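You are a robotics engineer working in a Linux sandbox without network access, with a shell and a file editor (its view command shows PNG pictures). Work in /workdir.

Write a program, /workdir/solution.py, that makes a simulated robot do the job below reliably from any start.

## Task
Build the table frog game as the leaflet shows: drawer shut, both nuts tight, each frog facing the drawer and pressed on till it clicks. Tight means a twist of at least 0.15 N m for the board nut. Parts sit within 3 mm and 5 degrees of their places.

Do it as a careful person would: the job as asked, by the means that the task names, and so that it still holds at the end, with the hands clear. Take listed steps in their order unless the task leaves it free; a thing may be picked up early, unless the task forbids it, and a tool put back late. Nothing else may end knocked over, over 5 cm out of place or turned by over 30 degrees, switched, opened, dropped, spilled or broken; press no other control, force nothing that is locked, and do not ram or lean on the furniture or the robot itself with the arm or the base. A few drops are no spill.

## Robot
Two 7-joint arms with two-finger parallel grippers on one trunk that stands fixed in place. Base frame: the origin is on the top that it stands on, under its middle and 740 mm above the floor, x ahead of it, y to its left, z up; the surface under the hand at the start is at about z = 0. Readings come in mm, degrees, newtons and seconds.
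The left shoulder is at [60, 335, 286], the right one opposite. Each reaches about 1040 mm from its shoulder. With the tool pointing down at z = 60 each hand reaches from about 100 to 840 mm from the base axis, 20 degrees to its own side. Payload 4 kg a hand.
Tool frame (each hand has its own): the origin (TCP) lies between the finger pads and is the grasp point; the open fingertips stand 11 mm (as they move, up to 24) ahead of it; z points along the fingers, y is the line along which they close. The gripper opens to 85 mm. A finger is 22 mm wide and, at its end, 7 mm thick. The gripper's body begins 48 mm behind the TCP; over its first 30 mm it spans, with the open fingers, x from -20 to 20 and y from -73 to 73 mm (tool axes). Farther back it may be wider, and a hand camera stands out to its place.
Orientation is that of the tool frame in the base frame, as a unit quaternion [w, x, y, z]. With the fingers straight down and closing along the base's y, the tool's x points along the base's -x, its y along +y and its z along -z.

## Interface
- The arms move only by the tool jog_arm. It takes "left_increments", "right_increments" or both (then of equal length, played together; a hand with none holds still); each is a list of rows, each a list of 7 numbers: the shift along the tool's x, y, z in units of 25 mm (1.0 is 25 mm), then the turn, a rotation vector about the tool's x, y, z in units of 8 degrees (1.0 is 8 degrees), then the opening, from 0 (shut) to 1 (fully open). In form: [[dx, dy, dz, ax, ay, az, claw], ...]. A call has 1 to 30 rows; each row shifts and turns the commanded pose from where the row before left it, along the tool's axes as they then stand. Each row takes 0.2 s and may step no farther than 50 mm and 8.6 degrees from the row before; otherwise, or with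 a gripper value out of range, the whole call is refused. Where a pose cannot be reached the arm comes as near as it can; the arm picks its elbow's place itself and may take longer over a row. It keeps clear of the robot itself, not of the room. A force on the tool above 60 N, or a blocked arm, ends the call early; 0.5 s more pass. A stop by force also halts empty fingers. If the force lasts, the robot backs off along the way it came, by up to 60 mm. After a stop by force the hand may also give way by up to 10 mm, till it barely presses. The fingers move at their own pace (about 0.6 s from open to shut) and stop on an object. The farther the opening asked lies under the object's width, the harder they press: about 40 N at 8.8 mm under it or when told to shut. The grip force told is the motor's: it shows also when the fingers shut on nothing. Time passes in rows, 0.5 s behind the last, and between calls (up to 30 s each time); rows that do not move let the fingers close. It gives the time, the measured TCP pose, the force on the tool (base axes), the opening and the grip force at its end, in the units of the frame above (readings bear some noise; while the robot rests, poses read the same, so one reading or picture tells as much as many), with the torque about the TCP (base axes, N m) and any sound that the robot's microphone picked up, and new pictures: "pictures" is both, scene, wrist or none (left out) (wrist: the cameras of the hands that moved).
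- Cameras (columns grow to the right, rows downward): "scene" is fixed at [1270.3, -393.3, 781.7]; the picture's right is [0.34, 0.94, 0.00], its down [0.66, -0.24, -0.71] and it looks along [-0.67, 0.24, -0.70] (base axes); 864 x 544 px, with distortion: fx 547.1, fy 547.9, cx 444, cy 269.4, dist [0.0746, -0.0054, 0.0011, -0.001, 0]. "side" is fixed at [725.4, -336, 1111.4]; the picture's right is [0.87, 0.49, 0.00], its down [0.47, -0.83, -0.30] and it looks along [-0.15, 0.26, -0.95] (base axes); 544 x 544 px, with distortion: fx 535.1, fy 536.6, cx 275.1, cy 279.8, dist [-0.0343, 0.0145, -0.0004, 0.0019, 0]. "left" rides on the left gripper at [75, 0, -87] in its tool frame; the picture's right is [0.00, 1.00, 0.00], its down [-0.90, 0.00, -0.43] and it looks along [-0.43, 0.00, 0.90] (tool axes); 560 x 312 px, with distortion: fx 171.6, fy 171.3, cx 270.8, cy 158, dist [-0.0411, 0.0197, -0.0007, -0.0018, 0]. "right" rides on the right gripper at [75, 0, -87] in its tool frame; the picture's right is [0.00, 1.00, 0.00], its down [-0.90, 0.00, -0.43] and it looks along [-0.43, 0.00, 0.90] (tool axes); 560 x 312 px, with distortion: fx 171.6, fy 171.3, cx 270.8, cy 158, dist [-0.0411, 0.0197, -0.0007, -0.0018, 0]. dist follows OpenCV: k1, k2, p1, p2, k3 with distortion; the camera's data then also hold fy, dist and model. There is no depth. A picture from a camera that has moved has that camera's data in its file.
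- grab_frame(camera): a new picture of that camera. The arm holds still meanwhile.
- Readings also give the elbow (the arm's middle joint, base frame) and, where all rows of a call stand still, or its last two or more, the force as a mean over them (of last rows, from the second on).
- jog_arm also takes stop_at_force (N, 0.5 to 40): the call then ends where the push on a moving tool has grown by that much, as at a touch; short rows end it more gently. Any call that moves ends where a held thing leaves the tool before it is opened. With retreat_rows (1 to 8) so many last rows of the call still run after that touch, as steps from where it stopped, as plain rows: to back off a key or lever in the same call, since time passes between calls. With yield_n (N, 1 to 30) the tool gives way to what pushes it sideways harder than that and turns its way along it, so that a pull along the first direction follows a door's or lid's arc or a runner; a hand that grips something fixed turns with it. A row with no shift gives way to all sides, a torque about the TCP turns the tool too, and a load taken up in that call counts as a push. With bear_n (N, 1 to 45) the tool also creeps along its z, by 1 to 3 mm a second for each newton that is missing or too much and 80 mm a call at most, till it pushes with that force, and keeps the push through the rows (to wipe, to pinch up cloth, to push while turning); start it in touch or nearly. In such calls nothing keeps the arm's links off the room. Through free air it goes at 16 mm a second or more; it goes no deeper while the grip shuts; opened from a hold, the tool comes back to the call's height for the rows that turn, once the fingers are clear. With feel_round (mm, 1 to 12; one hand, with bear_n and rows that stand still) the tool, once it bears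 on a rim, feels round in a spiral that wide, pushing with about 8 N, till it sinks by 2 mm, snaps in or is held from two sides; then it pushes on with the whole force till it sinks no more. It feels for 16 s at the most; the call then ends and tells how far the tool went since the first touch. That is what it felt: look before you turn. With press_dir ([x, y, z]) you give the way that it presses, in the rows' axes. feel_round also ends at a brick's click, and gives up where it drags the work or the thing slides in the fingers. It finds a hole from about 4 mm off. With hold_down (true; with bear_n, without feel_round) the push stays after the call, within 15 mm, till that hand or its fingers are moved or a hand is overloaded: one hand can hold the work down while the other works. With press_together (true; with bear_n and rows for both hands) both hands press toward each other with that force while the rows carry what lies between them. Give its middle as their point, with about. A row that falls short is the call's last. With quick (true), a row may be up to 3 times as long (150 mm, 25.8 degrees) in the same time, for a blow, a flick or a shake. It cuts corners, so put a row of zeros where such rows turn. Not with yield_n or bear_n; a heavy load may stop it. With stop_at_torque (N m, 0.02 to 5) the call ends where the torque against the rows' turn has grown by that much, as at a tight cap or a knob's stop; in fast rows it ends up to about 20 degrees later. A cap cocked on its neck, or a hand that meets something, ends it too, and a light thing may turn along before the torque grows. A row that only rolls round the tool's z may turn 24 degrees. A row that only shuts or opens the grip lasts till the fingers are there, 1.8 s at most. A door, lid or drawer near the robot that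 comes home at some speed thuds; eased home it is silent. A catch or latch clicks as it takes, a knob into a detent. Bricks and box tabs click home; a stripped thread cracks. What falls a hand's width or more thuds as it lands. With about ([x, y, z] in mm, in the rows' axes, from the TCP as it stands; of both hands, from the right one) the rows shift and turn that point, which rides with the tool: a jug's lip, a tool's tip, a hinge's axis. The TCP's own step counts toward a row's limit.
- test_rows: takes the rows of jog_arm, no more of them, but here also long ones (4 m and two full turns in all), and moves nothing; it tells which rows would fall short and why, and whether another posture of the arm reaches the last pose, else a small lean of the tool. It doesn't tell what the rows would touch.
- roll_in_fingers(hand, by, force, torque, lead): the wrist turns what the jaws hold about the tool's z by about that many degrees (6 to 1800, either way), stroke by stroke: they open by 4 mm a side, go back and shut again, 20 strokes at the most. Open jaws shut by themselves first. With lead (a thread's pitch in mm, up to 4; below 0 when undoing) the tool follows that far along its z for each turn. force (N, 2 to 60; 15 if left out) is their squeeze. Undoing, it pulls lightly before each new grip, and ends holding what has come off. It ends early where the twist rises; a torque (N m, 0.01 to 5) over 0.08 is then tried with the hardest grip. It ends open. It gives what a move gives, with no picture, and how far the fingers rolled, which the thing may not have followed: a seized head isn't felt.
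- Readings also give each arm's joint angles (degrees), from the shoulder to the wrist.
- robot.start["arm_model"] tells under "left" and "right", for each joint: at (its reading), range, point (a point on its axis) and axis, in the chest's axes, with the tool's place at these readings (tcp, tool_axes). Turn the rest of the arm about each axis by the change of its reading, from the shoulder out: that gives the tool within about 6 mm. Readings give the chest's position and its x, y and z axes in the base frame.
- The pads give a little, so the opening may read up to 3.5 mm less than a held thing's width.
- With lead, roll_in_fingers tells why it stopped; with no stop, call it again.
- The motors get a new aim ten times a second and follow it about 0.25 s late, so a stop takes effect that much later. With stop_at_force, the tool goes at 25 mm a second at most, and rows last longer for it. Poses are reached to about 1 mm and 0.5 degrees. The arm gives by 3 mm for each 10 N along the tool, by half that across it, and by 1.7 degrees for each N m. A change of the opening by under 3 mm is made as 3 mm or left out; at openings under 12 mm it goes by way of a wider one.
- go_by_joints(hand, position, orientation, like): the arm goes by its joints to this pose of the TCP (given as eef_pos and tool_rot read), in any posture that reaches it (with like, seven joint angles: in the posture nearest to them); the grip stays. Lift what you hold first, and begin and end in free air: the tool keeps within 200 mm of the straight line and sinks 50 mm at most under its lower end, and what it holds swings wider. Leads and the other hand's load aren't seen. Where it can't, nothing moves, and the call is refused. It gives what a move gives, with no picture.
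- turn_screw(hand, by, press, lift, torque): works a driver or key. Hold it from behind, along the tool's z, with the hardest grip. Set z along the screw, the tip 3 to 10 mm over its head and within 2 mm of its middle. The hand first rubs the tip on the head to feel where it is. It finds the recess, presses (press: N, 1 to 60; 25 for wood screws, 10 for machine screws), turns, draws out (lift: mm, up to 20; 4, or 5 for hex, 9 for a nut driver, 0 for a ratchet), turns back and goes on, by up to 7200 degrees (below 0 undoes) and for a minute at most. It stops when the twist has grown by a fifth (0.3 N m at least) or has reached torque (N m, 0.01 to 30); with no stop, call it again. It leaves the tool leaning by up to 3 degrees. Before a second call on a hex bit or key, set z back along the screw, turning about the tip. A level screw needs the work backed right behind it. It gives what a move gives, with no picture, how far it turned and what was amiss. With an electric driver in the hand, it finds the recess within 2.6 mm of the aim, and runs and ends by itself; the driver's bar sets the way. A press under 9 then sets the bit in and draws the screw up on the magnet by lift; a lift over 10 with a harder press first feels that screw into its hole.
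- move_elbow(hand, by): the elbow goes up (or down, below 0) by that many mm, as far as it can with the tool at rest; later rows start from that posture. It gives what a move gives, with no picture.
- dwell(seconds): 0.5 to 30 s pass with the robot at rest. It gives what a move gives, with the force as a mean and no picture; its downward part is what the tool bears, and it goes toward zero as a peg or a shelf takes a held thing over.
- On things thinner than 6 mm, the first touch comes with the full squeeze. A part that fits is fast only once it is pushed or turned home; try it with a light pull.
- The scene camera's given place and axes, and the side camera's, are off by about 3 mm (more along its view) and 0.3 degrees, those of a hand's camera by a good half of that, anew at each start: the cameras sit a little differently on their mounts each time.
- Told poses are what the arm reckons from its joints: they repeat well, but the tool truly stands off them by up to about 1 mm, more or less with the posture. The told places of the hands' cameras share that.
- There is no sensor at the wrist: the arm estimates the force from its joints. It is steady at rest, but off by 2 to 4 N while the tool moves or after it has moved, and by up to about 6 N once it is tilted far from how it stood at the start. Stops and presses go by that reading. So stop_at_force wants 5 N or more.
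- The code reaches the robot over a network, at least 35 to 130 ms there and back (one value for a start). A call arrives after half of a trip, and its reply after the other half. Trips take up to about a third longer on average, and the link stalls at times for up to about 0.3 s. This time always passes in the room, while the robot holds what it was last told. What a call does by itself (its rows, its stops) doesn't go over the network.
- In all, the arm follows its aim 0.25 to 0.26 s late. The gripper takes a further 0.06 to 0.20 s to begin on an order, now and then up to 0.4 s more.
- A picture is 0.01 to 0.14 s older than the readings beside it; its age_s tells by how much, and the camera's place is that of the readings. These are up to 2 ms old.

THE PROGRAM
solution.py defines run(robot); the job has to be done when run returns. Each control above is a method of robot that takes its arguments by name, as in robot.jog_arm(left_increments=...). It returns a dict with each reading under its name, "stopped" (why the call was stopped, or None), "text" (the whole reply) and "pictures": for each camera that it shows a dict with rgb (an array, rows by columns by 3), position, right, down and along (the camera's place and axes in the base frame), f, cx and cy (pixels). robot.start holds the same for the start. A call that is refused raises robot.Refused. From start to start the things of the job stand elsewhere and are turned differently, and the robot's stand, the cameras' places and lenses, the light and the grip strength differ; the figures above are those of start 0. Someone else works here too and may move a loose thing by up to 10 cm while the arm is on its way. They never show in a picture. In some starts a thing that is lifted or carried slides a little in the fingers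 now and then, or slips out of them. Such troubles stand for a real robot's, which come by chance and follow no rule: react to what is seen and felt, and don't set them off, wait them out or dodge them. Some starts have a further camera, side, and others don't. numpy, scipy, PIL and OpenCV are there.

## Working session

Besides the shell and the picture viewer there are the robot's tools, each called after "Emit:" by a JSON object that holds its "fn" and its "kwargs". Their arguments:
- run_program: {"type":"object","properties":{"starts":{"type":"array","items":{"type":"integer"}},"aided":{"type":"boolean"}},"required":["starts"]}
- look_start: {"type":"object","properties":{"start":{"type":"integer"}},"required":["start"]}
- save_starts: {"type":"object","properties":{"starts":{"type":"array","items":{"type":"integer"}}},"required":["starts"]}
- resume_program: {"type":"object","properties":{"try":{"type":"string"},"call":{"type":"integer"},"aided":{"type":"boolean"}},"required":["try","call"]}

Start 0 reads:
t: 0.0
left_eef_pos: [424.8, 176.3, 318.4]
left_tool_rot: [0.0, 0.001, 1.0, 0.0]
left_ft_force: [0.0, 0.0, 0.0]
left_torque: [0.0, 0.0, 0.0]
left_gripper_width: 85.3
left_grip_force: 0.0
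left_joint angles: [2.2, 14.1, -26.3, 89.8, 6.3, 77.6, 150.8]
left_elbow: [159.9, 332.1, 695.1]
right_eef_pos: [424.9, -175.9, 330.6]
right_tool_rot: [0.0, 0.0, 1.0, 0.0]
right_ft_force: [0.0, 0.0, 0.0]
right_torque: [0.0, 0.0, 0.0]
right_gripper_width: 85.3
right_grip_force: 0.1
right_joint angles: [-11.5, 17.1, -46.2, 87.4, 12.4, 80.7, 144.6]
right_elbow: [175.1, -361.0, 688.9]
chest position: [0.0, -0.3, 285.6]
chest axes: [[1.0, -0.0004, 0.0], [0.0004, 1.0, 0.0], [0.0, 0.0, 1.0]]
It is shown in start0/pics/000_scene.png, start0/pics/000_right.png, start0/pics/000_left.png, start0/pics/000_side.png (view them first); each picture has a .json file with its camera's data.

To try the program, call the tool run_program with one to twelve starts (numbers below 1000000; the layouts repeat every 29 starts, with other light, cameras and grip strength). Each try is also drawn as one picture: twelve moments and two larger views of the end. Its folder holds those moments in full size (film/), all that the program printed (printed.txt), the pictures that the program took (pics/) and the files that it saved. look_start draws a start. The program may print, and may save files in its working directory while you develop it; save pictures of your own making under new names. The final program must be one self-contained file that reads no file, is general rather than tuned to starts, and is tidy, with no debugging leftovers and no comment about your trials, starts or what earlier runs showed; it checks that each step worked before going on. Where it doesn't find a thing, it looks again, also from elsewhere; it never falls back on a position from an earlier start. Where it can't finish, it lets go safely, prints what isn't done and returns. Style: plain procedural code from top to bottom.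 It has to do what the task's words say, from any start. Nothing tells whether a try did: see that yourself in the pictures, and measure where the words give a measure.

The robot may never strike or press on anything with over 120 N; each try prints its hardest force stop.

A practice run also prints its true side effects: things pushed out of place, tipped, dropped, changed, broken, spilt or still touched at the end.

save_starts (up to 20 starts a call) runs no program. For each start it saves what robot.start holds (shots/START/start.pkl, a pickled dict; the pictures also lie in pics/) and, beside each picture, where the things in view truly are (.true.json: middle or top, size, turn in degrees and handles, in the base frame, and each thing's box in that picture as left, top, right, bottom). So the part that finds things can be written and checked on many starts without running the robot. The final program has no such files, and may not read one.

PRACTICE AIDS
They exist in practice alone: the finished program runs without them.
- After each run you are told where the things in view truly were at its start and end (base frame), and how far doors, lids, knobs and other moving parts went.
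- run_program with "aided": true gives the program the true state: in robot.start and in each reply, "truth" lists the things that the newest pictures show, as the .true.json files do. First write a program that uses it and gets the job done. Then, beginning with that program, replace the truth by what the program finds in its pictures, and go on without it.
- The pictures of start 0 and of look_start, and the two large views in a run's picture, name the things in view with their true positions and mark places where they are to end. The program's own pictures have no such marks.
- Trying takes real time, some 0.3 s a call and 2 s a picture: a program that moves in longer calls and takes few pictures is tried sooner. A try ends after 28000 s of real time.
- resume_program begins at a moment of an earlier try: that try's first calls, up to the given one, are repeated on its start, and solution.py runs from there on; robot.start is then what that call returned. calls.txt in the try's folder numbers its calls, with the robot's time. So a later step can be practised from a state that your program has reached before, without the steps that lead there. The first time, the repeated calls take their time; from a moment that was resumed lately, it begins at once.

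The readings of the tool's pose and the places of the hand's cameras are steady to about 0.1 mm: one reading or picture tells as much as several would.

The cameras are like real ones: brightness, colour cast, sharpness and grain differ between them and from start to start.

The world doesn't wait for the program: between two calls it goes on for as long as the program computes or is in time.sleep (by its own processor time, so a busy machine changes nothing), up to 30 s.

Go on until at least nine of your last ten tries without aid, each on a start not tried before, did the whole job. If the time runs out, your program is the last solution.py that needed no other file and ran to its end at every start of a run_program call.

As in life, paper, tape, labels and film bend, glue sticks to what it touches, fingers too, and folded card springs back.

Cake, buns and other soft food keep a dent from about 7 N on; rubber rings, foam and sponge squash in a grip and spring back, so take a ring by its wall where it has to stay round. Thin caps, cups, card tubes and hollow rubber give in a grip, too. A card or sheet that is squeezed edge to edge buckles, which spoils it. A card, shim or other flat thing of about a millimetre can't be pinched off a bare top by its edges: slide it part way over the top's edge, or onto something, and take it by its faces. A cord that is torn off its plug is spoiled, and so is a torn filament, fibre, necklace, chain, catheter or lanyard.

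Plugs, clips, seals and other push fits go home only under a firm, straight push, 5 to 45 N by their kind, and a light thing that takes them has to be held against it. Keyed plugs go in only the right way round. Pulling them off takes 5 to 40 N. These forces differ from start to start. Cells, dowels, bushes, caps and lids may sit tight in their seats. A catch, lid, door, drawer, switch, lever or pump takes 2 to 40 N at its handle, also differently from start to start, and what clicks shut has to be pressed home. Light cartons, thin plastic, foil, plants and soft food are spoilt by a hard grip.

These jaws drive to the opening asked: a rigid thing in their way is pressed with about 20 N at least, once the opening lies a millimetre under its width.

```bash
cd /workdir; ls -laR . | head -50; cat start0/pics/*.json | head -150
```

```text
.:
total 16
drwxr-xr-x  4 agent agent 4096 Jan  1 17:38 .
drwxr-xr-x 22 root  root  4096 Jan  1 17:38 ..
drwxr-xr-x  2 agent agent 4096 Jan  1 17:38 pics
drwxr-xr-x  3 agent agent 4096 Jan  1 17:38 start0

./pics:
total 8
drwxr-xr-x 2 agent agent 4096 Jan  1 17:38 .
drwxr-xr-x 4 agent agent 4096 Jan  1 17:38 ..

./start0:
total 12
drwxr-xr-x 3 agent agent 4096 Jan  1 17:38 .
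drwxr-xr-x 4 agent agent 4096 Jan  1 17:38 ..
drwxr-xr-x 2 agent agent 4096 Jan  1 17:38 pics

./start0/pics:
total 1924
drwxr-xr-x 2 agent agent   4096 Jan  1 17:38 .
drwxr-xr-x 3 agent agent   4096 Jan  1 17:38 ..
-rw-r--r-- 1 agent agent    273 Jan  1  1970 000_left.json
-rw-r--r-- 1 agent agent 289066 Jan  1  1970 000_left.png
-rw-r--r-- 1 agent agent    275 Jan  1  1970 000_right.json
-rw-r--r-- 1 agent agent 313293 Jan  1  1970 000_right.png
-rw-r--r-- 1 agent agent    272 Jan  1  1970 000_scene.json
-rw-r--r-- 1 agent agent 830413 Jan  1  1970 000_scene.png
-rw-r--r-- 1 agent agent    275 Jan  1  1970 000_side.json
-rw-r--r-- 1 agent agent 505921 Jan  1  1970 000_side.png
{"position": [348.8, 177.0, 405.5], "right": [-0.0003, 1.0, -0.0019], "down": [0.9023, 0.001, 0.4313], "along": [0.4313, -0.0015, -0.9023], "f": 171.6, "cx": 270.8, "cy": 158.0, "fy": 171.3, "dist": [-0.0411, 0.0197, -0.0007, -0.0018, 0], "model": "radial", "age_s": 0.042}{"position": [348.8, -175.8, 417.3], "right": [-0.0008, 1.0, -0.0012], "down": [0.9023, 0.0012, 0.4311], "along": [0.4311, -0.0008, -0.9023], "f": 171.6, "cx": 270.8, "cy": 158.0, "fy": 171.3, "dist": [-0.0411, 0.0197, -0.0007, -0.0018, 0], "model": "radial", "age_s": 0.029}{"position": [1270.3, -393.3, 781.7], "right": [0.3382, 0.9411, 0.0], "down": [0.658, -0.2365, -0.7149], "along": [-0.6728, 0.2418, -0.6992], "f": 547.1, "cx": 444.0, "cy": 269.4, "fy": 547.9, "dist": [0.0746, -0.0054, 0.0011, -0.001, 0], "model": "radial", "age_s": 0.11}{"position": [725.4, -336.0, 1111.4], "right": [0.8721, 0.4893, 0.0], "down": [0.4666, -0.8318, -0.3006], "along": [-0.1471, 0.2622, -0.9537], "f": 535.1, "cx": 275.1, "cy": 279.8, "fy": 536.6, "dist": [-0.0343, 0.0145, -0.0004, 0.0019, 0], "model": "radial", "age_s": 0.063}
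```

View /workdir/start0/pics/000_scene.png

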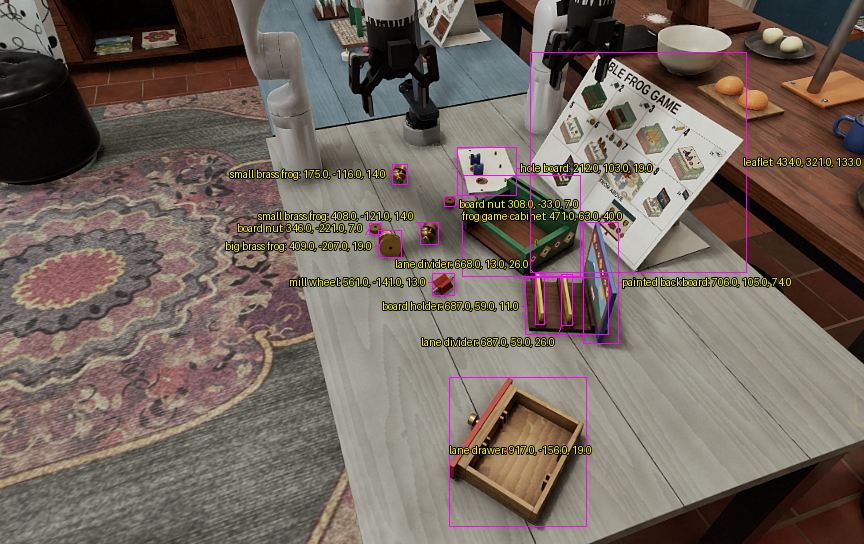

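View /workdir/start0/pics/000_side.png

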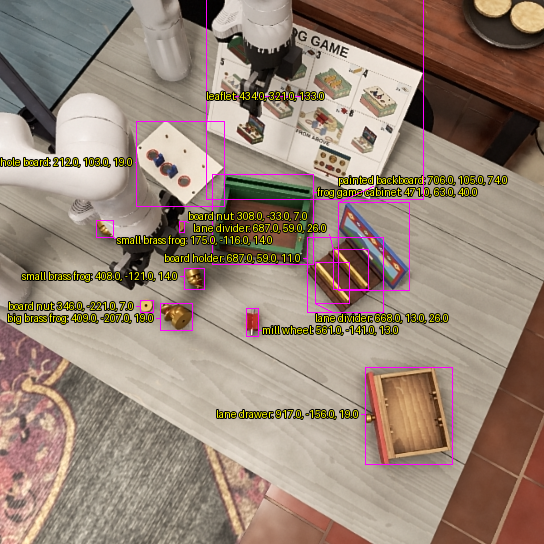

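View /workdir/start0/pics/000_left.png

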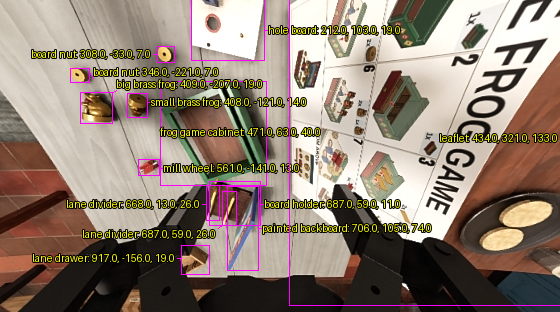

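View /workdir/start0/pics/000_right.png

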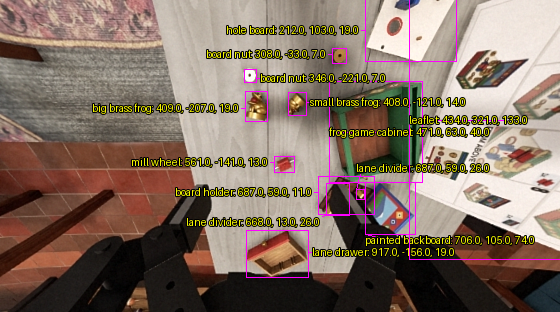

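Emit:
{"fn": "save_starts", "kwargs": {"starts": [0,1,2,3,4,5,6,7,8,9,10,11,12,13,14,15,16,17,18,19]}}

```text
shots/0: start.pkl, pics/000_scene.true.json, pics/000_right.true.json, pics/000_left.true.json, pics/000_side.true.json
shots/1: start.pkl, pics/000_scene.true.json, pics/000_right.true.json, pics/000_left.true.json, pics/000_side.true.json
shots/2: start.pkl, pics/000_scene.true.json, pics/000_right.true.json, pics/000_left.true.json, pics/000_side.true.json
shots/3: start.pkl, pics/000_scene.true.json, pics/000_right.true.json, pics/000_left.true.json, pics/000_side.true.json
shots/4: start.pkl, pics/000_scene.true.json, pics/000_right.true.json, pics/000_left.true.json, pics/000_side.true.json
shots/5: start.pkl, pics/000_scene.true.json, pics/000_right.true.json, pics/000_left.true.json, pics/000_side.true.json
shots/6: start.pkl, pics/000_scene.true.json, pics/000_right.true.json, pics/000_left.true.json, pics/000_side.true.json
shots/7: start.pkl, pics/000_scene.true.json, pics/000_right.true.json, pics/000_left.true.json, pics/000_side.true.json
shots/8: start.pkl, pics/000_scene.true.json, pics/000_right.true.json, pics/000_left.true.json, pics/000_side.true.json
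shots/9: start.pkl, pics/000_scene.true.json, pics/000_right.true.json, pics/000_left.true.json, pics/000_side.true.json
shots/10: start.pkl, pics/000_scene.true.json, pics/000_right.true.json, pics/000_left.true.json, pics/000_side.true.json
shots/11: start.pkl, pics/000_scene.true.json, pics/000_right.true.json, pics/000_left.true.json, pics/000_side.true.json
shots/12: start.pkl, pics/000_scene.true.json, pics/000_right.true.json, pics/000_left.true.json, pics/000_side.true.json
shots/13: start.pkl, pics/000_scene.true.json, pics/000_right.true.json, pics/000_left.true.json, pics/000_side.true.json
shots/14: start.pkl, pics/000_scene.true.json, pics/000_right.true.json, pics/000_left.true.json, pics/000_side.true.json
shots/15: start.pkl, pics/000_scene.true.json, pics/000_right.true.json, pics/000_left.true.json, pics/000_side.true.json
shots/16: start.pkl, pics/000_scene.true.json, pics/000_right.true.json, pics/000_left.true.json, pics/000_side.true.json
shots/17: start.pkl, pics/000_scene.true.json, pics/000_right.true.json, pics/000_left.true.json, pics/000_side.true.json
shots/18: start.pkl, pics/000_scene.true.json, pics/000_right.true.json, pics/000_left.true.json, pics/000_side.true.json
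shots/19: start.pkl, pics/000_scene.true.json, pics/000_right.true.json, pics/000_left.true.json, pics/000_side.true.json
```

```bash
cd /workdir; ls -R shots | head -40; nproc; free -g; python3 -c "import sys, numpy, scipy, cv2, PIL; print(sys.version, numpy.__version__, scipy.__version__, cv2.__version__, PIL.__version__)"; pip list 2>/dev/null
```

```text
shots:
0
1
10
11
12
13
14
15
16
17
18
19
2
3
4
5
6
7
8
9

shots/0:
pics
start.pkl

shots/0/pics:
000_left.json
000_left.png
000_left.true.json
000_right.json
000_right.png
000_right.true.json
000_scene.json
000_scene.png
000_scene.true.json
000_side.json
000_side.png
000_side.true.json

2
               total        used        free      shared  buff/cache   available
Mem:               3           0           3           0           0           3
Swap:              0           0           0
3.13.15 (main, Aug  5 2026, 12:25:43) [GCC 15.3.0] 2.3.5 1.16.1 4.12.0 12.3.0
```

Emit:
{"fn": "save_starts", "kwargs": {"starts": [20,21,22,23,24,25,26,27,28]}}

```text
shots/20: start.pkl, pics/000_scene.true.json, pics/000_right.true.json, pics/000_left.true.json, pics/000_side.true.json
shots/21: start.pkl, pics/000_scene.true.json, pics/000_right.true.json, pics/000_left.true.json, pics/000_side.true.json
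shots/22: start.pkl, pics/000_scene.true.json, pics/000_right.true.json, pics/000_left.true.json, pics/000_side.true.json
shots/23: start.pkl, pics/000_scene.true.json, pics/000_right.true.json, pics/000_left.true.json, pics/000_side.true.json
shots/24: start.pkl, pics/000_scene.true.json, pics/000_right.true.json, pics/000_left.true.json, pics/000_side.true.json
shots/25: start.pkl, pics/000_scene.true.json, pics/000_right.true.json, pics/000_left.true.json, pics/000_side.true.json
shots/26: start.pkl, pics/000_scene.true.json, pics/000_right.true.json, pics/000_left.true.json, pics/000_side.true.json
shots/27: start.pkl, pics/000_scene.true.json, pics/000_right.true.json, pics/000_left.true.json, pics/000_side.true.json
shots/28: start.pkl, pics/000_scene.true.json, pics/000_right.true.json, pics/000_left.true.json, pics/000_side.true.json
```

```bash
cd /workdir; cat shots/0/pics/000_scene.true.json; echo; python3 -c "
import pickle
d=pickle.load(open('shots/0/start.pkl','rb'))
for k,v in d.items():
    if k=='pictures':
        for c,p in v.items(): print(c,{a:(b if a!='rgb' else b.shape) for a,b in p.items()})
    else: print(k,':',v)
"; which gcc g++ cc; python3 -c "import matplotlib" ; python3 -c "import numba"; python3 -c "import sklearn"; python3 -c "import torch"
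```

```text
{"time_s": 0.0, "things": [{"name": "frog game cabinet", "centre": [471.0, 63.0, 40.0], "size": [190.0, 150.0, 80.0], "yaw": 19.0, "tilt": 0, "foot_top_z": [0.0, 80.0], "box": [462, 175, 580, 276]}, {"name": "lane drawer", "centre": [917.0, -156.0, 19.0], "size": [176.0, 152.0, 38.0], "yaw": -53.0, "tilt": 0, "foot_top_z": [0.0, 38.0], "box": [449, 377, 586, 526]}, {"name": "lane divider", "centre": [668.0, 13.0, 26.0], "size": [103.0, 6.0, 31.0], "yaw": -22.0, "tilt": 0, "foot_top_z": [10.0, 41.0], "box": [535, 273, 544, 324]}, {"name": "lane divider", "centre": [687.0, 59.0, 26.0], "size": [103.0, 6.0, 31.0], "yaw": -22.0, "tilt": 0, "foot_top_z": [10.0, 41.0], "box": [561, 274, 572, 325]}, {"name": "painted backboard", "centre": [706.0, 105.0, 74.0], "size": [180.0, 8.0, 128.0], "yaw": -22.0, "tilt": 0, "foot_top_z": [10.0, 138.0], "box": [583, 222, 618, 343]}, {"name": "hole board", "centre": [212.0, 103.0, 19.0], "size": [190.0, 125.0, 37.0], "yaw": -12.0, "tilt": 0, "foot_top_z": [0.0, 37.0], "box": [457, 147, 516, 195]}, {"name": "mill wheel", "centre": [561.0, -141.0, 13.0], "size": [58.0, 25.0, 25.0], "yaw": -63.0, "tilt": 0, "foot_top_z": [0.0, 25.0], "box": [432, 273, 454, 295]}, {"name": "board nut", "centre": [308.0, -33.0, 7.0], "size": [26.0, 26.0, 13.0], "yaw": 28.0, "tilt": 0, "foot_top_z": [0.0, 13.0], "box": [444, 196, 455, 206]}, {"name": "board nut", "centre": [346.0, -221.0, 7.0], "size": [26.0, 26.0, 13.0], "yaw": 62.0, "tilt": 0, "foot_top_z": [0.0, 13.0], "box": [369, 223, 381, 234]}, {"name": "big brass frog", "centre": [409.0, -207.0, 19.0], "size": [46.0, 49.0, 56.0], "yaw": 114.0, "tilt": 103, "foot_top_z": [-15.0, 53.0], "box": [378, 230, 401, 257]}, {"name": "small brass frog", "centre": [408.0, -121.0, 14.0], "size": [32.0, 35.0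, 43.0], "yaw": -92.0, "tilt": 102, "foot_top_z": [-11.0, 38.0], "box": [420, 222, 438, 244]}, {"name": "small brass frog", "centre": [175.0, -116.0, 14.0], "size": [32.0, 35.0, 43.0], "yaw": -78.0, "tilt": 102, "foot_top_z": [-11.0, 38.0], "box": [392, 164, 407, 184]}, {"name": "leaflet", "centre": [434.0, 321.0, 133.0], "size": [420.0, 193.0, 265.0], "yaw": 4.0, "tilt": 0, "foot_top_z": [0.0, 265.0], "box": [530, 52, 746, 272]}, {"name": "board holder", "centre": [687.0, 59.0, 11.0], "size": [120.0, 140.0, 22.0], "yaw": -22.0, "tilt": 0, "foot_top_z": [0.0, 22.0], "box": [525, 277, 608, 334]}]}
stopped : None
text : t: 0.0
left_eef_pos: [424.8, 176.3, 318.4]
left_tool_rot: [0.0, 0.001, 1.0, 0.0]
left_ft_force: [0.0, 0.0, 0.0]
left_torque: [0.0, 0.0, 0.0]
left_gripper_width: 85.3
left_grip_force: 0.0
left_joint angles: [2.2, 14.1, -26.3, 89.8, 6.3, 77.6, 150.8]
left_elbow: [159.9, 332.1, 695.1]
right_eef_pos: [424.9, -175.9, 330.6]
right_tool_rot: [0.0, 0.0, 1.0, 0.0]
right_ft_force: [0.0, 0.0, 0.0]
right_torque: [0.0, 0.0, 0.0]
right_gripper_width: 85.3
right_grip_force: 0.1
right_joint angles: [-11.5, 17.1, -46.2, 87.4, 12.4, 80.7, 144.6]
right_elbow: [175.1, -361.0, 688.9]
chest position: [0.0, -0.3, 285.6]
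chest axes: [[1.0, -0.0004, 0.0], [0.0004, 1.0, 0.0], [0.0, 0.0, 1.0]]
t : 0.0
left_eef_pos : [424.8, 176.3, 318.4]
left_tool_rot : [0.0, 0.001, 1.0, 0.0]
left_ft_force : [0.0, 0.0, 0.0]
left_torque : [0.0, 0.0, 0.0]
left_gripper_width : 85.3
left_grip_force : 0.0
left_joint angles : [2.2, 14.1, -26.3, 89.8, 6.3, 77.6, 150.8]
left_elbow : [159.9, 332.1, 695.1]
right_eef_pos : [424.9, -175.9, 330.6]
right_tool_rot : [0.0, 0.0, 1.0, 0.0]
right_ft_force : [0.0, 0.0, 0.0]
right_torque : [0.0, 0.0, 0.0]
right_gripper_width : 85.3
right_grip_force : 0.1
right_joint angles : [-11.5, 17.1, -46.2, 87.4, 12.4, 80.7, 144.6]
right_elbow : [175.1, -361.0, 688.9]
chest position : [0.0, -0.3, 285.6]
chest axes : [[1.0, -0.0004, 0.0], [0.0004, 1.0, 0.0], [0.0, 0.0, 1.0]]
scene {'position': array([1270.3, -393.3,  781.7]), 'right': array([0.3382, 0.9411, 0.    ]), 'down': array([ 0.658 , -0.2365, -0.7149]), 'along': array([-0.6728,  0.2418, -0.6992]), 'f': 547.1, 'cx': 444.0, 'cy': 269.4, 'fy': 547.9, 'dist': array([ 0.0746, -0.0054,  0.0011, -0.001 ,  0.    ]), 'model': 'radial', 'age_s': 0.11, 'rgb': (544, 864, 3)}
right {'position': array([ 348.8, -175.8,  417.3]), 'right': array([-8.0e-04,  1.0e+00, -1.2e-03]), 'down': array([0.9023, 0.0012, 0.4311]), 'along': array([ 4.311e-01, -8.000e-04, -9.023e-01]), 'f': 171.6, 'cx': 270.8, 'cy': 158.0, 'fy': 171.3, 'dist': array([-0.0411,  0.0197, -0.0007, -0.0018,  0.    ]), 'model': 'radial', 'age_s': 0.029, 'rgb': (312, 560, 3)}
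left {'position': array([348.8, 177. , 405.5]), 'right': array([-3.0e-04,  1.0e+00, -1.9e-03]), 'down': array([0.9023, 0.001 , 0.4313]), 'along': array([ 0.4313, -0.0015, -0.9023]), 'f': 171.6, 'cx': 270.8, 'cy': 158.0, 'fy': 171.3, 'dist': array([-0.0411,  0.0197, -0.0007, -0.0018,  0.    ]), 'model': 'radial', 'age_s': 0.042, 'rgb': (312, 560, 3)}
side {'position': array([ 725.4, -336. , 1111.4]), 'right': array([0.8721, 0.4893, 0.    ]), 'down': array([ 0.4666, -0.8318, -0.3006]), 'along': array([-0.1471,  0.2622, -0.9537]), 'f': 535.1, 'cx': 275.1, 'cy': 279.8, 'fy': 536.6, 'dist': array([-0.0343,  0.0145, -0.0004,  0.0019,  0.    ]), 'model': 'radial', 'age_s': 0.063, 'rgb': (544, 544, 3)}
arm_model : {'left': {'at': [2.19, 14.05, -26.34, 89.83, 6.34, 77.59, 150.82], 'range': [[-175.0, 175.0], [-126.0, 126.0], [-175.0, 175.0], [2.0, 145.0], [-175.0, 175.0], [-117.0, 117.0], [-175.0, 175.0]], 'point': [[60.0, 330.0, -128.3], [60.2, 335.4, 0.0], [111.5, 339.8, 204.1], [159.6, 332.2, 408.9], [334.3, 227.3, 364.8], [424.5, 176.6, 342.1], [424.5, 176.5, 174.6]], 'axis': [[0.0, 0.0, -1.0], [0.0382, 0.9993, 0.0], [0.2427, -0.0093, 0.9701], [0.4643, 0.8791, -0.1078], [0.8525, -0.4766, -0.2147], [0.488, 0.8728, 0.0001], [0.0003, -0.0001, -1.0]], 'slides': [False, False, False, False, False, False, False], 'tcp': [424.5, 176.5, 32.6], 'tool_axes': [[-1.0, 0.0005, -0.0003], [0.0005, 1.0, -0.0001], [0.0003, -0.0001, -1.0]]}, 'right': {'at': [-11.5, 17.1, -46.18, 87.43, 12.4, 80.74, 144.59], 'range': [[-175.0, 175.0], [-126.0, 126.0], [-175.0, 175.0], [2.0, 145.0], [-175.0, 175.0], [-117.0, 117.0], [-175.0, 175.0]], 'point': [[60.0, -330.0, -128.3], [58.9, -335.3, 0.0], [118.3, -353.8, 201.1], [175.5, -361.0, 403.6], [339.7, -236.6, 371.4], [424.8, -175.8, 354.4], [424.7, -175.6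, 187.0]], 'axis': [[0.0, 0.0, 1.0], [0.1993, 0.9799, 0.0], [-0.2881, 0.0586, -0.9558], [-0.5378, 0.816, 0.2121], [-0.8044, -0.5719, 0.1606], [-0.5794, 0.815, 0.0002], [-0.0002, -0.0004, 1.0]], 'slides': [False, False, False, False, False, False, False], 'tcp': [424.8, -175.6, 44.9], 'tool_axes': [[-1.0, 0.0001, -0.0002], [0.0001, 1.0, 0.0004], [0.0002, 0.0004, -1.0]]}}which: no gcc in (/usr/local/sbin:/usr/local/bin:/usr/sbin:/usr/bin:/sbin:/bin)
which: no g++ in (/usr/local/sbin:/usr/local/bin:/usr/sbin:/usr/bin:/sbin:/bin)
which: no cc in (/usr/local/sbin:/usr/local/bin:/usr/sbin:/usr/bin:/sbin:/bin)
Traceback (most recent call last):
  File "<string>", line 1, in <module>
    import matplotlib
ModuleNotFoundError: No module named 'matplotlib'
Traceback (most recent call last):
  File "<string>", line 1, in <module>
    import numba
ModuleNotFoundError: No module named 'numba'
Traceback (most recent call last):
  File "<string>", line 1, in <module>
    import sklearn
ModuleNotFoundError: No module named 'sklearn'
Traceback (most recent call last):
  File "<string>", line 1, in <module>
    import torch
ModuleNotFoundError: No module named 'torch'
```

```bash
cd /workdir; mkdir -p tools v; cat > tools/mont.py <<'E'
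import sys, cv2, numpy as np
def mont(files, cols, scale=1.0, out='v/m.png', labels=None, crop=None):
    ims=[]
    for i,f in enumerate(files):
        im=cv2.imread(f) if isinstance(f,str) else f
        if crop: im=im[crop[1]:crop[3],crop[0]:crop[2]]
        im=cv2.resize(im,None,fx=scale,fy=scale,interpolation=cv2.INTER_CUBIC if scale>1 else cv2.INTER_AREA)
        im=np.ascontiguousarray(im)
        if labels: cv2.putText(im,str(labels[i]),(4,16),0,0.55,(0,255,255),2)
        ims.append(im)
    h=max(i.shape[0] for i in ims); w=max(i.shape[1] for i in ims)
    rows=(len(ims)+cols-1)//cols
    M=np.zeros((rows*h,cols*w,3),np.uint8)
    for k,i in enumerate(ims): M[k//cols*h:k//cols*h+i.shape[0],k%cols*w:k%cols*w+i.shape[1]]=i
    cv2.imwrite(out,M)
if __name__=='__main__':
    mont(sys.argv[4:],int(sys.argv[2]),float(sys.argv[3]),sys.argv[1],labels=[f.split('/')[-1][:-4] for f in sys.argv[4:]])
E
python3 - <<'E'
import json,glob,pickle,os
for s in range(29):
    d=pickle.load(open(f'shots/{s}/start.pkl','rb'))
    th={}
    print('--',s,list(d['pictures']),d['left_eef_pos'],d['right_eef_pos'],d['pictures']['scene']['position'],d['pictures']['scene']['f'], d['pictures']['left']['f'],d['pictures']['left']['rgb'].shape, d['chest position'])
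    t=json.load(open(f'shots/{s}/pics/000_scene.true.json'))['things']
    print('   '+'; '.join(f"{x['name'].split()[0][:3]}{x['name'].split()[-1][:4]} {int(x['centre'][0])},{int(x['centre'][1])} y{int(x['yaw'])}"+(f" t{x['tilt']}" if x['tilt'] else '') for x in t))
E
python3 tools/mont.py v/m.png 2 1.0 shots/{1,2,3,4}/pics/000_scene.png
```

```text
-- 0 ['scene', 'right', 'left', 'side'] [424.8, 176.3, 318.4] [424.9, -175.9, 330.6] [1270.3 -393.3  781.7] 547.1 171.6 (312, 560, 3) [0.0, -0.3, 285.6]
   frocabi 471,63 y19; landraw 917,-156 y-53; landivi 668,13 y-22; landivi 687,59 y-22; paiback 706,105 y-22; holboar 212,103 y-12; milwhee 561,-141 y-63; boanut 308,-33 y28; boanut 346,-221 y62; bigfrog 409,-207 y114 t103; smafrog 408,-121 y-92 t102; smafrog 175,-116 y-78 t102; lealeaf 434,321 y4; boahold 687,59 y-22
-- 1 ['scene', 'right', 'left', 'side'] [411.8, 205.3, 342.2] [433.4, -153.3, 360.9] [1309.  -496.7  814.9] 635.9 171.6 (312, 560, 3) [-0.0, 0.0, 285.9]
   frocabi 476,-13 y80; landraw 938,24 y-176; landivi 646,28 y-29; landivi 670,72 y-29; paiback 694,116 y-29; holboar 252,54 y98; milwhee 90,216 y30; boanut 123,-100 y36; boanut 389,127 y-90; bigfrog 379,-232 y100 t103; smafrog 320,-122 y43 t102; smafrog 152,-259 y25 t102; lealeaf 507,318 y3; boahold 670,72 y-29
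-- 2 ['scene', 'right', 'left', 'side'] [454.5, 70.5, 371.2] [467.4, -277.0, 350.8] [1223.8 -417.7  850.7] 590.1 171.6 (312, 560, 3) [-0.0, 0.0, 285.8]
   frocabi 474,34 y180; landraw 907,-102 y166; landivi 666,-101 y-11; landivi 675,-52 y-11; paiback 684,-3 y-11; holboar 209,20 y89; milwhee 545,-284 y-64; boanut 66,70 y95; boanut 66,-167 y21; bigfrog 266,-274 y151 t103; smafrog 399,-84 y-162 t102; smafrog -11,-110 y-156 t102; lealeaf 518,271 y10; boahold 675,-52 y-11
-- 3 ['scene', 'right', 'left', 'side'] [459.1, 26.5, 371.4] [477.1, -328.3, 260.8] [1333.7 -830.3 1106.5] 719.7 171.6 (312, 560, 3) [0.0, -0.1, 285.9]
   frocabi 569,-198 y93; landraw 964,-139 y-83; landivi 725,-108 y0; landivi 725,-58 y0; paiback 725,-8 y0; holboar 347,-9 y-69; milwhee 393,-310 y121; boanut 436,-231 y-13; boanut 326,-182 y-10; bigfrog 186,118 y41 t103; smafrog 421,-173 y-104 t102; smafrog 205,-1 y-1 t102; lealeaf 421,289 y5; boahold 725,-58 y0
-- 4 ['scene', 'right', 'left', 'side'] [442.4, 125.8, 337.1] [480.2, -255.5, 311.0] [1245.  -193.6  889.3] 558.4 171.6 (312, 560, 3) [-0.2, 0.0, 285.8]
   frocabi 453,19 y5; landraw 904,-52 y-11; landivi 700,-75 y7; landivi 694,-26 y7; paiback 688,24 y7; holboar 228,50 y92; milwhee 486,-122 y-118; boanut 192,242 y158; boanut 114,53 y120; bigfrog 139,-245 y-128 t103; smafrog 433,154 y35 t102; smafrog 234,-193 y177 t102; lealeaf 523,312 y7; boahold 694,-26 y7
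-- 5 ['scene', 'right', 'left', 'side'] [368.1, 77.8, 340.4] [450.1, -303.9, 316.8] [1395.5 -564.2 1262.2] 719.7 171.6 (312, 560, 3) [0.2, 0.0, 285.7]
   frocabi 525,16 y3; landraw 914,116 y23; landivi 713,-233 y33; landivi 686,-191 y33; paiback 659,-148 y33; holboar 275,16 y-109; milwhee 288,-264 y-84; boanut 95,-25 y-153; boanut 313,-186 y128; bigfrog 379,-279 y-44 t103; smafrog 420,-118 y-130 t102; smafrog 464,-226 y78 t102; lealeaf 534,287 y4; boahold 686,-191 y33
-- 6 ['scene', 'right', 'left', 'side'] [500.1, 313.0, 275.2] [367.8, -79.3, 333.0] [1509.3  642.8  862.8] 719.7 171.6 (312, 560, 3) [0.1, -0.0, 285.8]
   frocabi 453,-27 y83; landraw 13,-180 y-90; landivi 197,31 y-166; landivi 209,-18 y-166; paiback 221,-67 y-166; holboar 667,-97 y22; milwhee 347,136 y83; boanut 649,129 y-53; boanut 583,167 y-61; bigfrog 570,243 y12 t103; smafrog 817,37 y122 t102; smafrog 691,184 y-64 t102; boahold 209,-18 y-166; lealeaf 502,-326 y177
-- 7 ['scene', 'right', 'left', 'side'] [368.9, 74.5, 357.4] [476.3, -262.1, 304.9] [1225.9 -610.9  772.4] 673.6 171.6 (312, 560, 3) [0.0, -0.3, 285.8]
   frocabi 432,16 y180; landraw 885,-67 y-69; landivi 621,-45 y-8; landivi 628,5 y-8; paiback 635,54 y-8; holboar 181,-36 y12; milwhee 498,-151 y-43; boanut 166,-206 y167; boanut 164,121 y55; bigfrog 282,-286 y85 t103; smafrog 386,-116 y9 t102; smafrog 247,-160 y106 t102; lealeaf 435,231 y-3; boahold 628,5 y-8
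-- 8 ['scene', 'right', 'left', 'side'] [448.8, 100.0, 314.2] [459.2, -290.9, 290.0] [  17.2 -347.1  974.7] 664.9 171.6 (312, 560, 3) [0.0, 0.1, 285.8]
   frocabi 508,67 y-7; landraw 866,-4 y147; landivi 620,-202 y5; landivi 616,-152 y5; paiback 612,-102 y5; holboar 295,42 y0; milwhee 467,-159 y-170; boanut 148,7 y-123; boanut 113,121 y-168; bigfrog 300,-122 y-140 t103; smafrog 179,-109 y16 t102; smafrog 480,-58 y69 t102; lealeaf 430,296 y-3; boahold 616,-152 y5
-- 9 ['scene', 'right', 'left', 'side'] [363.2, 98.2, 361.9] [459.0, -292.3, 359.2] [182.6 705.5 827.7] 541.7 171.6 (312, 560, 3) [0.1, 0.1, 285.9]
   frocabi 189,-89 y96; landraw 339,-512 y145; landivi 209,-297 y-81; landivi 259,-289 y-81; paiback 308,-281 y-81; holboar 366,170 y99; milwhee 243,129 y-50; boanut 132,384 y-11; boanut 332,349 y-40; bigfrog 153,138 y-111 t103; smafrog 131,243 y13 t102; smafrog 417,-108 y-75 t102; lealeaf 601,-92 y-100; boahold 259,-289 y-81
-- 10 ['scene', 'right', 'left', 'side'] [435.8, 148.9, 269.3] [498.3, -335.1, 268.8] [1056.5 -339.  1003.1] 535.1 171.6 (312, 560, 3) [0.0, -0.2, 285.8]
   frocabi 453,22 y101; landraw 909,-124 y154; landivi 657,-65 y-12; landivi 668,-16 y-12; paiback 678,33 y-12; holboar 206,-39 y-10; milwhee 363,-172 y1; boanut 150,161 y162; boanut 33,-189 y136; bigfrog 237,-213 y128 t103; smafrog 147,-250 y1 t102; smafrog 290,95 y-134 t102; lealeaf 395,281 y1; boahold 668,-16 y-12
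-- 11 ['scene', 'right', 'left', 'side'] [418.3, 191.8, 327.4] [433.5, -153.6, 263.6] [1213.6 -412.8  788.2] 576.1 171.6 (312, 560, 3) [-0.1, -0.0, 285.8]
   frocabi 484,46 y0; landraw 884,-173 y75; landivi 670,1 y-9; landivi 678,50 y-9; paiback 686,99 y-9; holboar 184,97 y-82; milwhee 499,-126 y117; boanut 37,110 y-33; boanut 335,-196 y-146; bigfrog 222,-92 y-106 t103; smafrog 139,-66 y124 t102; smafrog 300,160 y133 t102; lealeaf 524,324 y-3; boahold 678,50 y-9
-- 12 ['scene', 'right', 'left', 'side'] [420.9, 184.8, 367.0] [498.8, -335.0, 244.3] [-189.6 -244.1  911.5] 629.0 171.6 (312, 560, 3) [-0.1, 0.2, 285.8]
   frocabi 482,-14 y0; landraw 938,27 y-27; landivi 687,-121 y-19; landivi 703,-73 y-19; paiback 719,-26 y-19; holboar 288,47 y-85; milwhee 539,-203 y-134; boanut 155,-11 y94; boanut 186,-166 y-167; bigfrog 90,95 y145 t103; smafrog 278,-303 y-95 t102; smafrog 428,-149 y103 t102; lealeaf 353,286 y1; boahold 703,-73 y-19
-- 13 ['scene', 'right', 'left', 'side'] [447.9, 104.5, 295.8] [446.9, -309.5, 307.2] [1350.6 -442.8  767.8] 576.9 171.6 (312, 560, 3) [0.0, 0.1, 286.0]
   frocabi 539,33 y-99; landraw 941,-147 y171; landivi 742,-132 y0; landivi 742,-82 y0; paiback 742,-32 y0; holboar 303,44 y-2; milwhee 228,-290 y-71; boanut 203,152 y172; boanut 396,-165 y-1; bigfrog 132,-68 y13; smafrog 144,125 y-99 t102; smafrog 342,-134 y76 t102; lealeaf 609,273 y5
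-- 14 ['scene', 'right', 'left', 'side'] [439.9, 134.2, 322.0] [379.8, -259.0, 368.3] [1452.  -733.5 1006.1] 719.7 171.6 (312, 560, 3) [-0.0, -0.1, 285.7]
   frocabi 420,46 y169; landraw 878,-147 y5; landivi 647,-191 y-18; landivi 662,-144 y-18; paiback 677,-96 y-18; holboar 178,-40 y-18; milwhee 539,-94 y-62; boanut 231,149 y103; boanut 35,186 y37; bigfrog 279,-211 y10 t103; smafrog 68,-230 y31 t102; smafrog 261,-339 y177 t102; lealeaf 410,290 y0
-- 15 ['scene', 'right', 'left', 'side'] [447.8, 103.9, 285.8] [408.3, -359.0, 300.6] [1167.1 -545.8  777.9] 588.0 171.6 (312, 560, 3) [0.2, -0.1, 285.7]
   frocabi 462,-199 y63; landraw 880,-233 y119; landivi 688,-75 y13; landivi 676,-26 y13; paiback 665,23 y13; holboar 205,76 y4; milwhee 512,-24 y-152; boanut 192,-31 y-108; boanut 187,-93 y45; bigfrog 276,-158 y-137 t103; smafrog 66,-238 y-113 t102; smafrog 344,27 y180 t102; lealeaf 538,266 y-3; boahold 676,-26 y13
-- 16 ['scene', 'right', 'left', 'side'] [436.9, 142.1, 295.8] [452.7, -299.9, 322.7] [-358.4 -471.2 1148.1] 719.7 171.6 (312, 560, 3) [0.1, 0.3, 285.8]
   frocabi 458,-9 y1; landraw 906,-42 y-143; landivi 703,-142 y16; landivi 689,-94 y16; paiback 675,-46 y16; holboar 237,18 y4; milwhee 346,-146 y-97; boanut 184,-212 y-21; boanut 66,116 y-75; bigfrog 63,-93 y11; smafrog 248,-127 y10 t102; smafrog 98,171 y-67 t102; lealeaf 479,243 y-7; boahold 689,-94 y16
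-- 17 ['scene', 'right', 'left', 'side'] [459.1, 2.4, 370.3] [466.9, -490.8, 302.8] [1312.9 -662.6 1131.9] 719.7 171.6 (312, 560, 3) [-0.1, -0.1, 285.9]
   frocabi 415,-108 y-12; landraw 859,-113 y-46; landivi 624,-180 y-4; landivi 628,-130 y-4; paiback 632,-81 y-4; holboar 320,91 y-3; milwhee 362,-277 y-140; boanut 134,0 y52; boanut 47,-206 y46; bigfrog 146,-114 y148 t103; smafrog 250,-116 y-109 t102; smafrog -21,-128 y-123 t102; lealeaf 406,292 y-2; boahold 628,-130 y-4
-- 18 ['scene', 'right', 'left', 'side'] [450.8, 94.9, 269.3] [393.2, -239.0, 366.4] [1441.  -728.2  940. ] 719.7 171.6 (312, 560, 3) [-0.1, -0.1, 285.7]
   frocabi 467,86 y20; landraw 880,-200 y80; landivi 619,-174 y-26; landivi 641,-129 y-26; paiback 663,-84 y-26; holboar 229,84 y-114; milwhee 129,-235 y-62; boanut 200,-112 y57; boanut 72,-38 y-10; bigfrog 221,-224 y114 t103; smafrog 473,-203 y-27 t102; smafrog 323,-109 y127 t102; lealeaf 441,344 y-1; boahold 641,-129 y-26
-- 19 ['scene', 'right', 'left', 'side'] [459.3, 15.9, 370.8] [458.4, -373.2, 266.4] [1087.2 -558.3  860. ] 587.5 171.6 (312, 560, 3) [-0.0, -0.1, 285.7]
   frocabi 428,-238 y-153; landraw 889,-156 y107; landivi 690,-34 y-10; landivi 699,15 y-10; paiback 707,65 y-10; holboar 333,-12 y8; milwhee 640,-141 y-70; boanut 466,20 y0; boanut 199,37 y1; bigfrog 193,-139 y-27 t103; smafrog 266,-187 y-54 t102; smafrog 531,66 y-95 t102; lealeaf 502,238 y-1; boahold 699,15 y-10
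-- 20 ['scene', 'right', 'left', 'side'] [444.0, 118.6, 329.1] [408.0, -211.2, 358.3] [ 993.  -581.9  881.3] 637.2 171.6 (312, 560, 3) [-0.1, 0.0, 285.7]
   frocabi 417,-17 y14; landraw 898,-73 y-103; landivi 680,4 y-27; landivi 703,48 y-27; paiback 726,93 y-27; holboar 195,42 y0; milwhee 109,-76 y-66; boanut 6,-153 y-72; boanut 169,216 y118; bigfrog 237,-151 y-39 t103; smafrog 148,-273 y-60 t102; smafrog 85,-171 y173 t102; lealeaf 435,324 y-9; boahold 703,48 y-27
-- 21 ['scene', 'right', 'left', 'side'] [459.7, -15.8, 371.2] [419.1, -466.4, 321.1] [1340.6 -286.4  716.7] 528.5 171.6 (312, 560, 3) [0.0, 0.1, 285.8]
   frocabi 449,-215 y101; landraw 884,-178 y55; landivi 624,-154 y-24; landivi 644,-109 y-24; paiback 664,-63 y-24; holboar 373,26 y-33; milwhee 72,-188 y177; boanut 155,-258 y67; boanut 136,128 y-33; bigfrog 245,-226 y121 t103; smafrog 145,-126 y129 t102; smafrog 206,-32 y-87 t102; boahold 644,-109 y-24; lealeaf 418,292 y1
-- 22 ['scene', 'right', 'left', 'side'] [543.2, 20.1, 292.5] [412.3, -471.6, 340.8] [1337.9 -854.5  933.7] 719.7 171.6 (312, 560, 3) [0.1, 0.1, 285.9]
   frocabi 397,-38 y105; landraw 853,-172 y-51; landivi 595,-201 y-13; landivi 607,-152 y-13; paiback 618,-103 y-13; holboar 194,6 y100; milwhee 207,-163 y58; boanut -76,-52 y-178; boanut 314,-212 y-109; bigfrog 186,-244 y102 t103; smafrog 28,-91 y-19 t102; smafrog 93,183 y87 t102; boahold 607,-152 y-13; lealeaf 403,300 y0
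-- 23 ['scene', 'right', 'left', 'side'] [457.7, 39.9, 371.2] [472.1, -331.9, 281.9] [1270.1 -805.6 1182.1] 717.3 171.6 (312, 560, 3) [-0.1, -0.1, 286.0]
   frocabi 523,-182 y-89; landraw 957,-156 y-138; landivi 734,-128 y13; landivi 723,-80 y13; paiback 711,-31 y13; holboar 266,29 y66; milwhee 90,-231 y-115; boanut 438,24 y108; boanut 423,-31 y154; bigfrog 107,68 y-164 t103; smafrog 365,-139 y-32 t102; smafrog 206,-220 y-79 t102; lealeaf 430,279 y2; boahold 723,-80 y13
-- 24 ['scene', 'right', 'left', 'side'] [367.7, 76.6, 351.9] [477.3, -258.9, 289.7] [1331.9 -319.9  740.9] 590.4 171.6 (312, 560, 3) [-0.1, -0.1, 285.9]
   frocabi 411,-6 y-172; landraw 877,-7 y151; landivi 608,-10 y-14; landivi 621,38 y-14; paiback 633,87 y-14; holboar 195,-8 y0; milwhee 451,-177 y69; boanut 290,-250 y-63; boanut 36,135 y37; bigfrog 39,-104 y-21 t103; smafrog 299,-179 y108 t102; smafrog 161,-194 y-93 t102; lealeaf 431,271 y1; boahold 621,38 y-14
-- 25 ['scene', 'right', 'left', 'side'] [433.8, 152.6, 322.7] [405.9, -216.5, 360.5] [-249.7 -228.6  754.6] 512.9 171.6 (312, 560, 3) [0.0, 0.0, 285.8]
   frocabi 514,54 y-7; landraw 843,-201 y-176; landivi 713,-5 y-10; landivi 721,44 y-10; paiback 730,93 y-10; holboar 261,59 y98; milwhee 518,-79 y-85; boanut 426,-225 y-8; boanut 254,-146 y16; bigfrog 420,-102 y165 t103; smafrog 243,-261 y-143 t102; smafrog 53,-113 y-125 t102; lealeaf 495,288 y-1; boahold 721,44 y-10
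-- 26 ['scene', 'right', 'left', 'side'] [444.8, 113.4, 331.7] [452.6, -300.7, 341.8] [1265.7 -717.2 1155.8] 719.7 171.6 (312, 560, 3) [0.0, 0.0, 285.9]
   frocabi 531,27 y-3; landraw 965,-143 y169; landivi 666,-242 y-30; landivi 691,-199 y-30; paiback 716,-156 y-30; holboar 291,54 y-5; milwhee 131,-93 y-138; boanut 371,-131 y-154; boanut 159,-2 y72; bigfrog 221,-113 y-20 t103; smafrog 386,-229 y-121 t102; smafrog 313,-192 y-47 t102; lealeaf 410,267 y-4; boahold 691,-199 y-30
-- 27 ['scene', 'right', 'left', 'side'] [432.6, 155.4, 354.8] [486.2, -243.2, 308.2] [1252.5 -405.6  679.9] 580.7 171.6 (312, 560, 3) [-0.0, -0.1, 285.7]
   frocabi 509,19 y-2; landraw 818,-245 y138; landivi 740,-82 y11; landivi 731,-33 y11; paiback 721,16 y11; holboar 276,54 y-11; milwhee 436,-136 y15; boanut 131,-252 y-98; boanut 420,-213 y-53; bigfrog 144,-123 y7; smafrog 226,-90 y-50 t102; smafrog 533,-122 y-169 t102; lealeaf 554,262 y2; boahold 731,-33 y11
-- 28 ['scene', 'right', 'left', 'side'] [443.8, 122.2, 303.6] [468.1, -276.6, 344.5] [1294.6 -532.1  692.1] 615.7 171.6 (312, 560, 3) [0.1, 0.1, 285.8]
   frocabi 466,27 y4; landraw 869,-220 y49; landivi 678,-49 y-15; landivi 691,0 y-15; paiback 704,48 y-15; holboar 282,46 y-86; milwhee 148,-93 y-57; boanut 394,-140 y-25; boanut 140,53 y85; bigfrog 89,-209 y-134 t103; smafrog 190,-171 y-148 t102; smafrog 481,-112 y161 t102; lealeaf 405,322 y-4; boahold 691,0 y-15
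```

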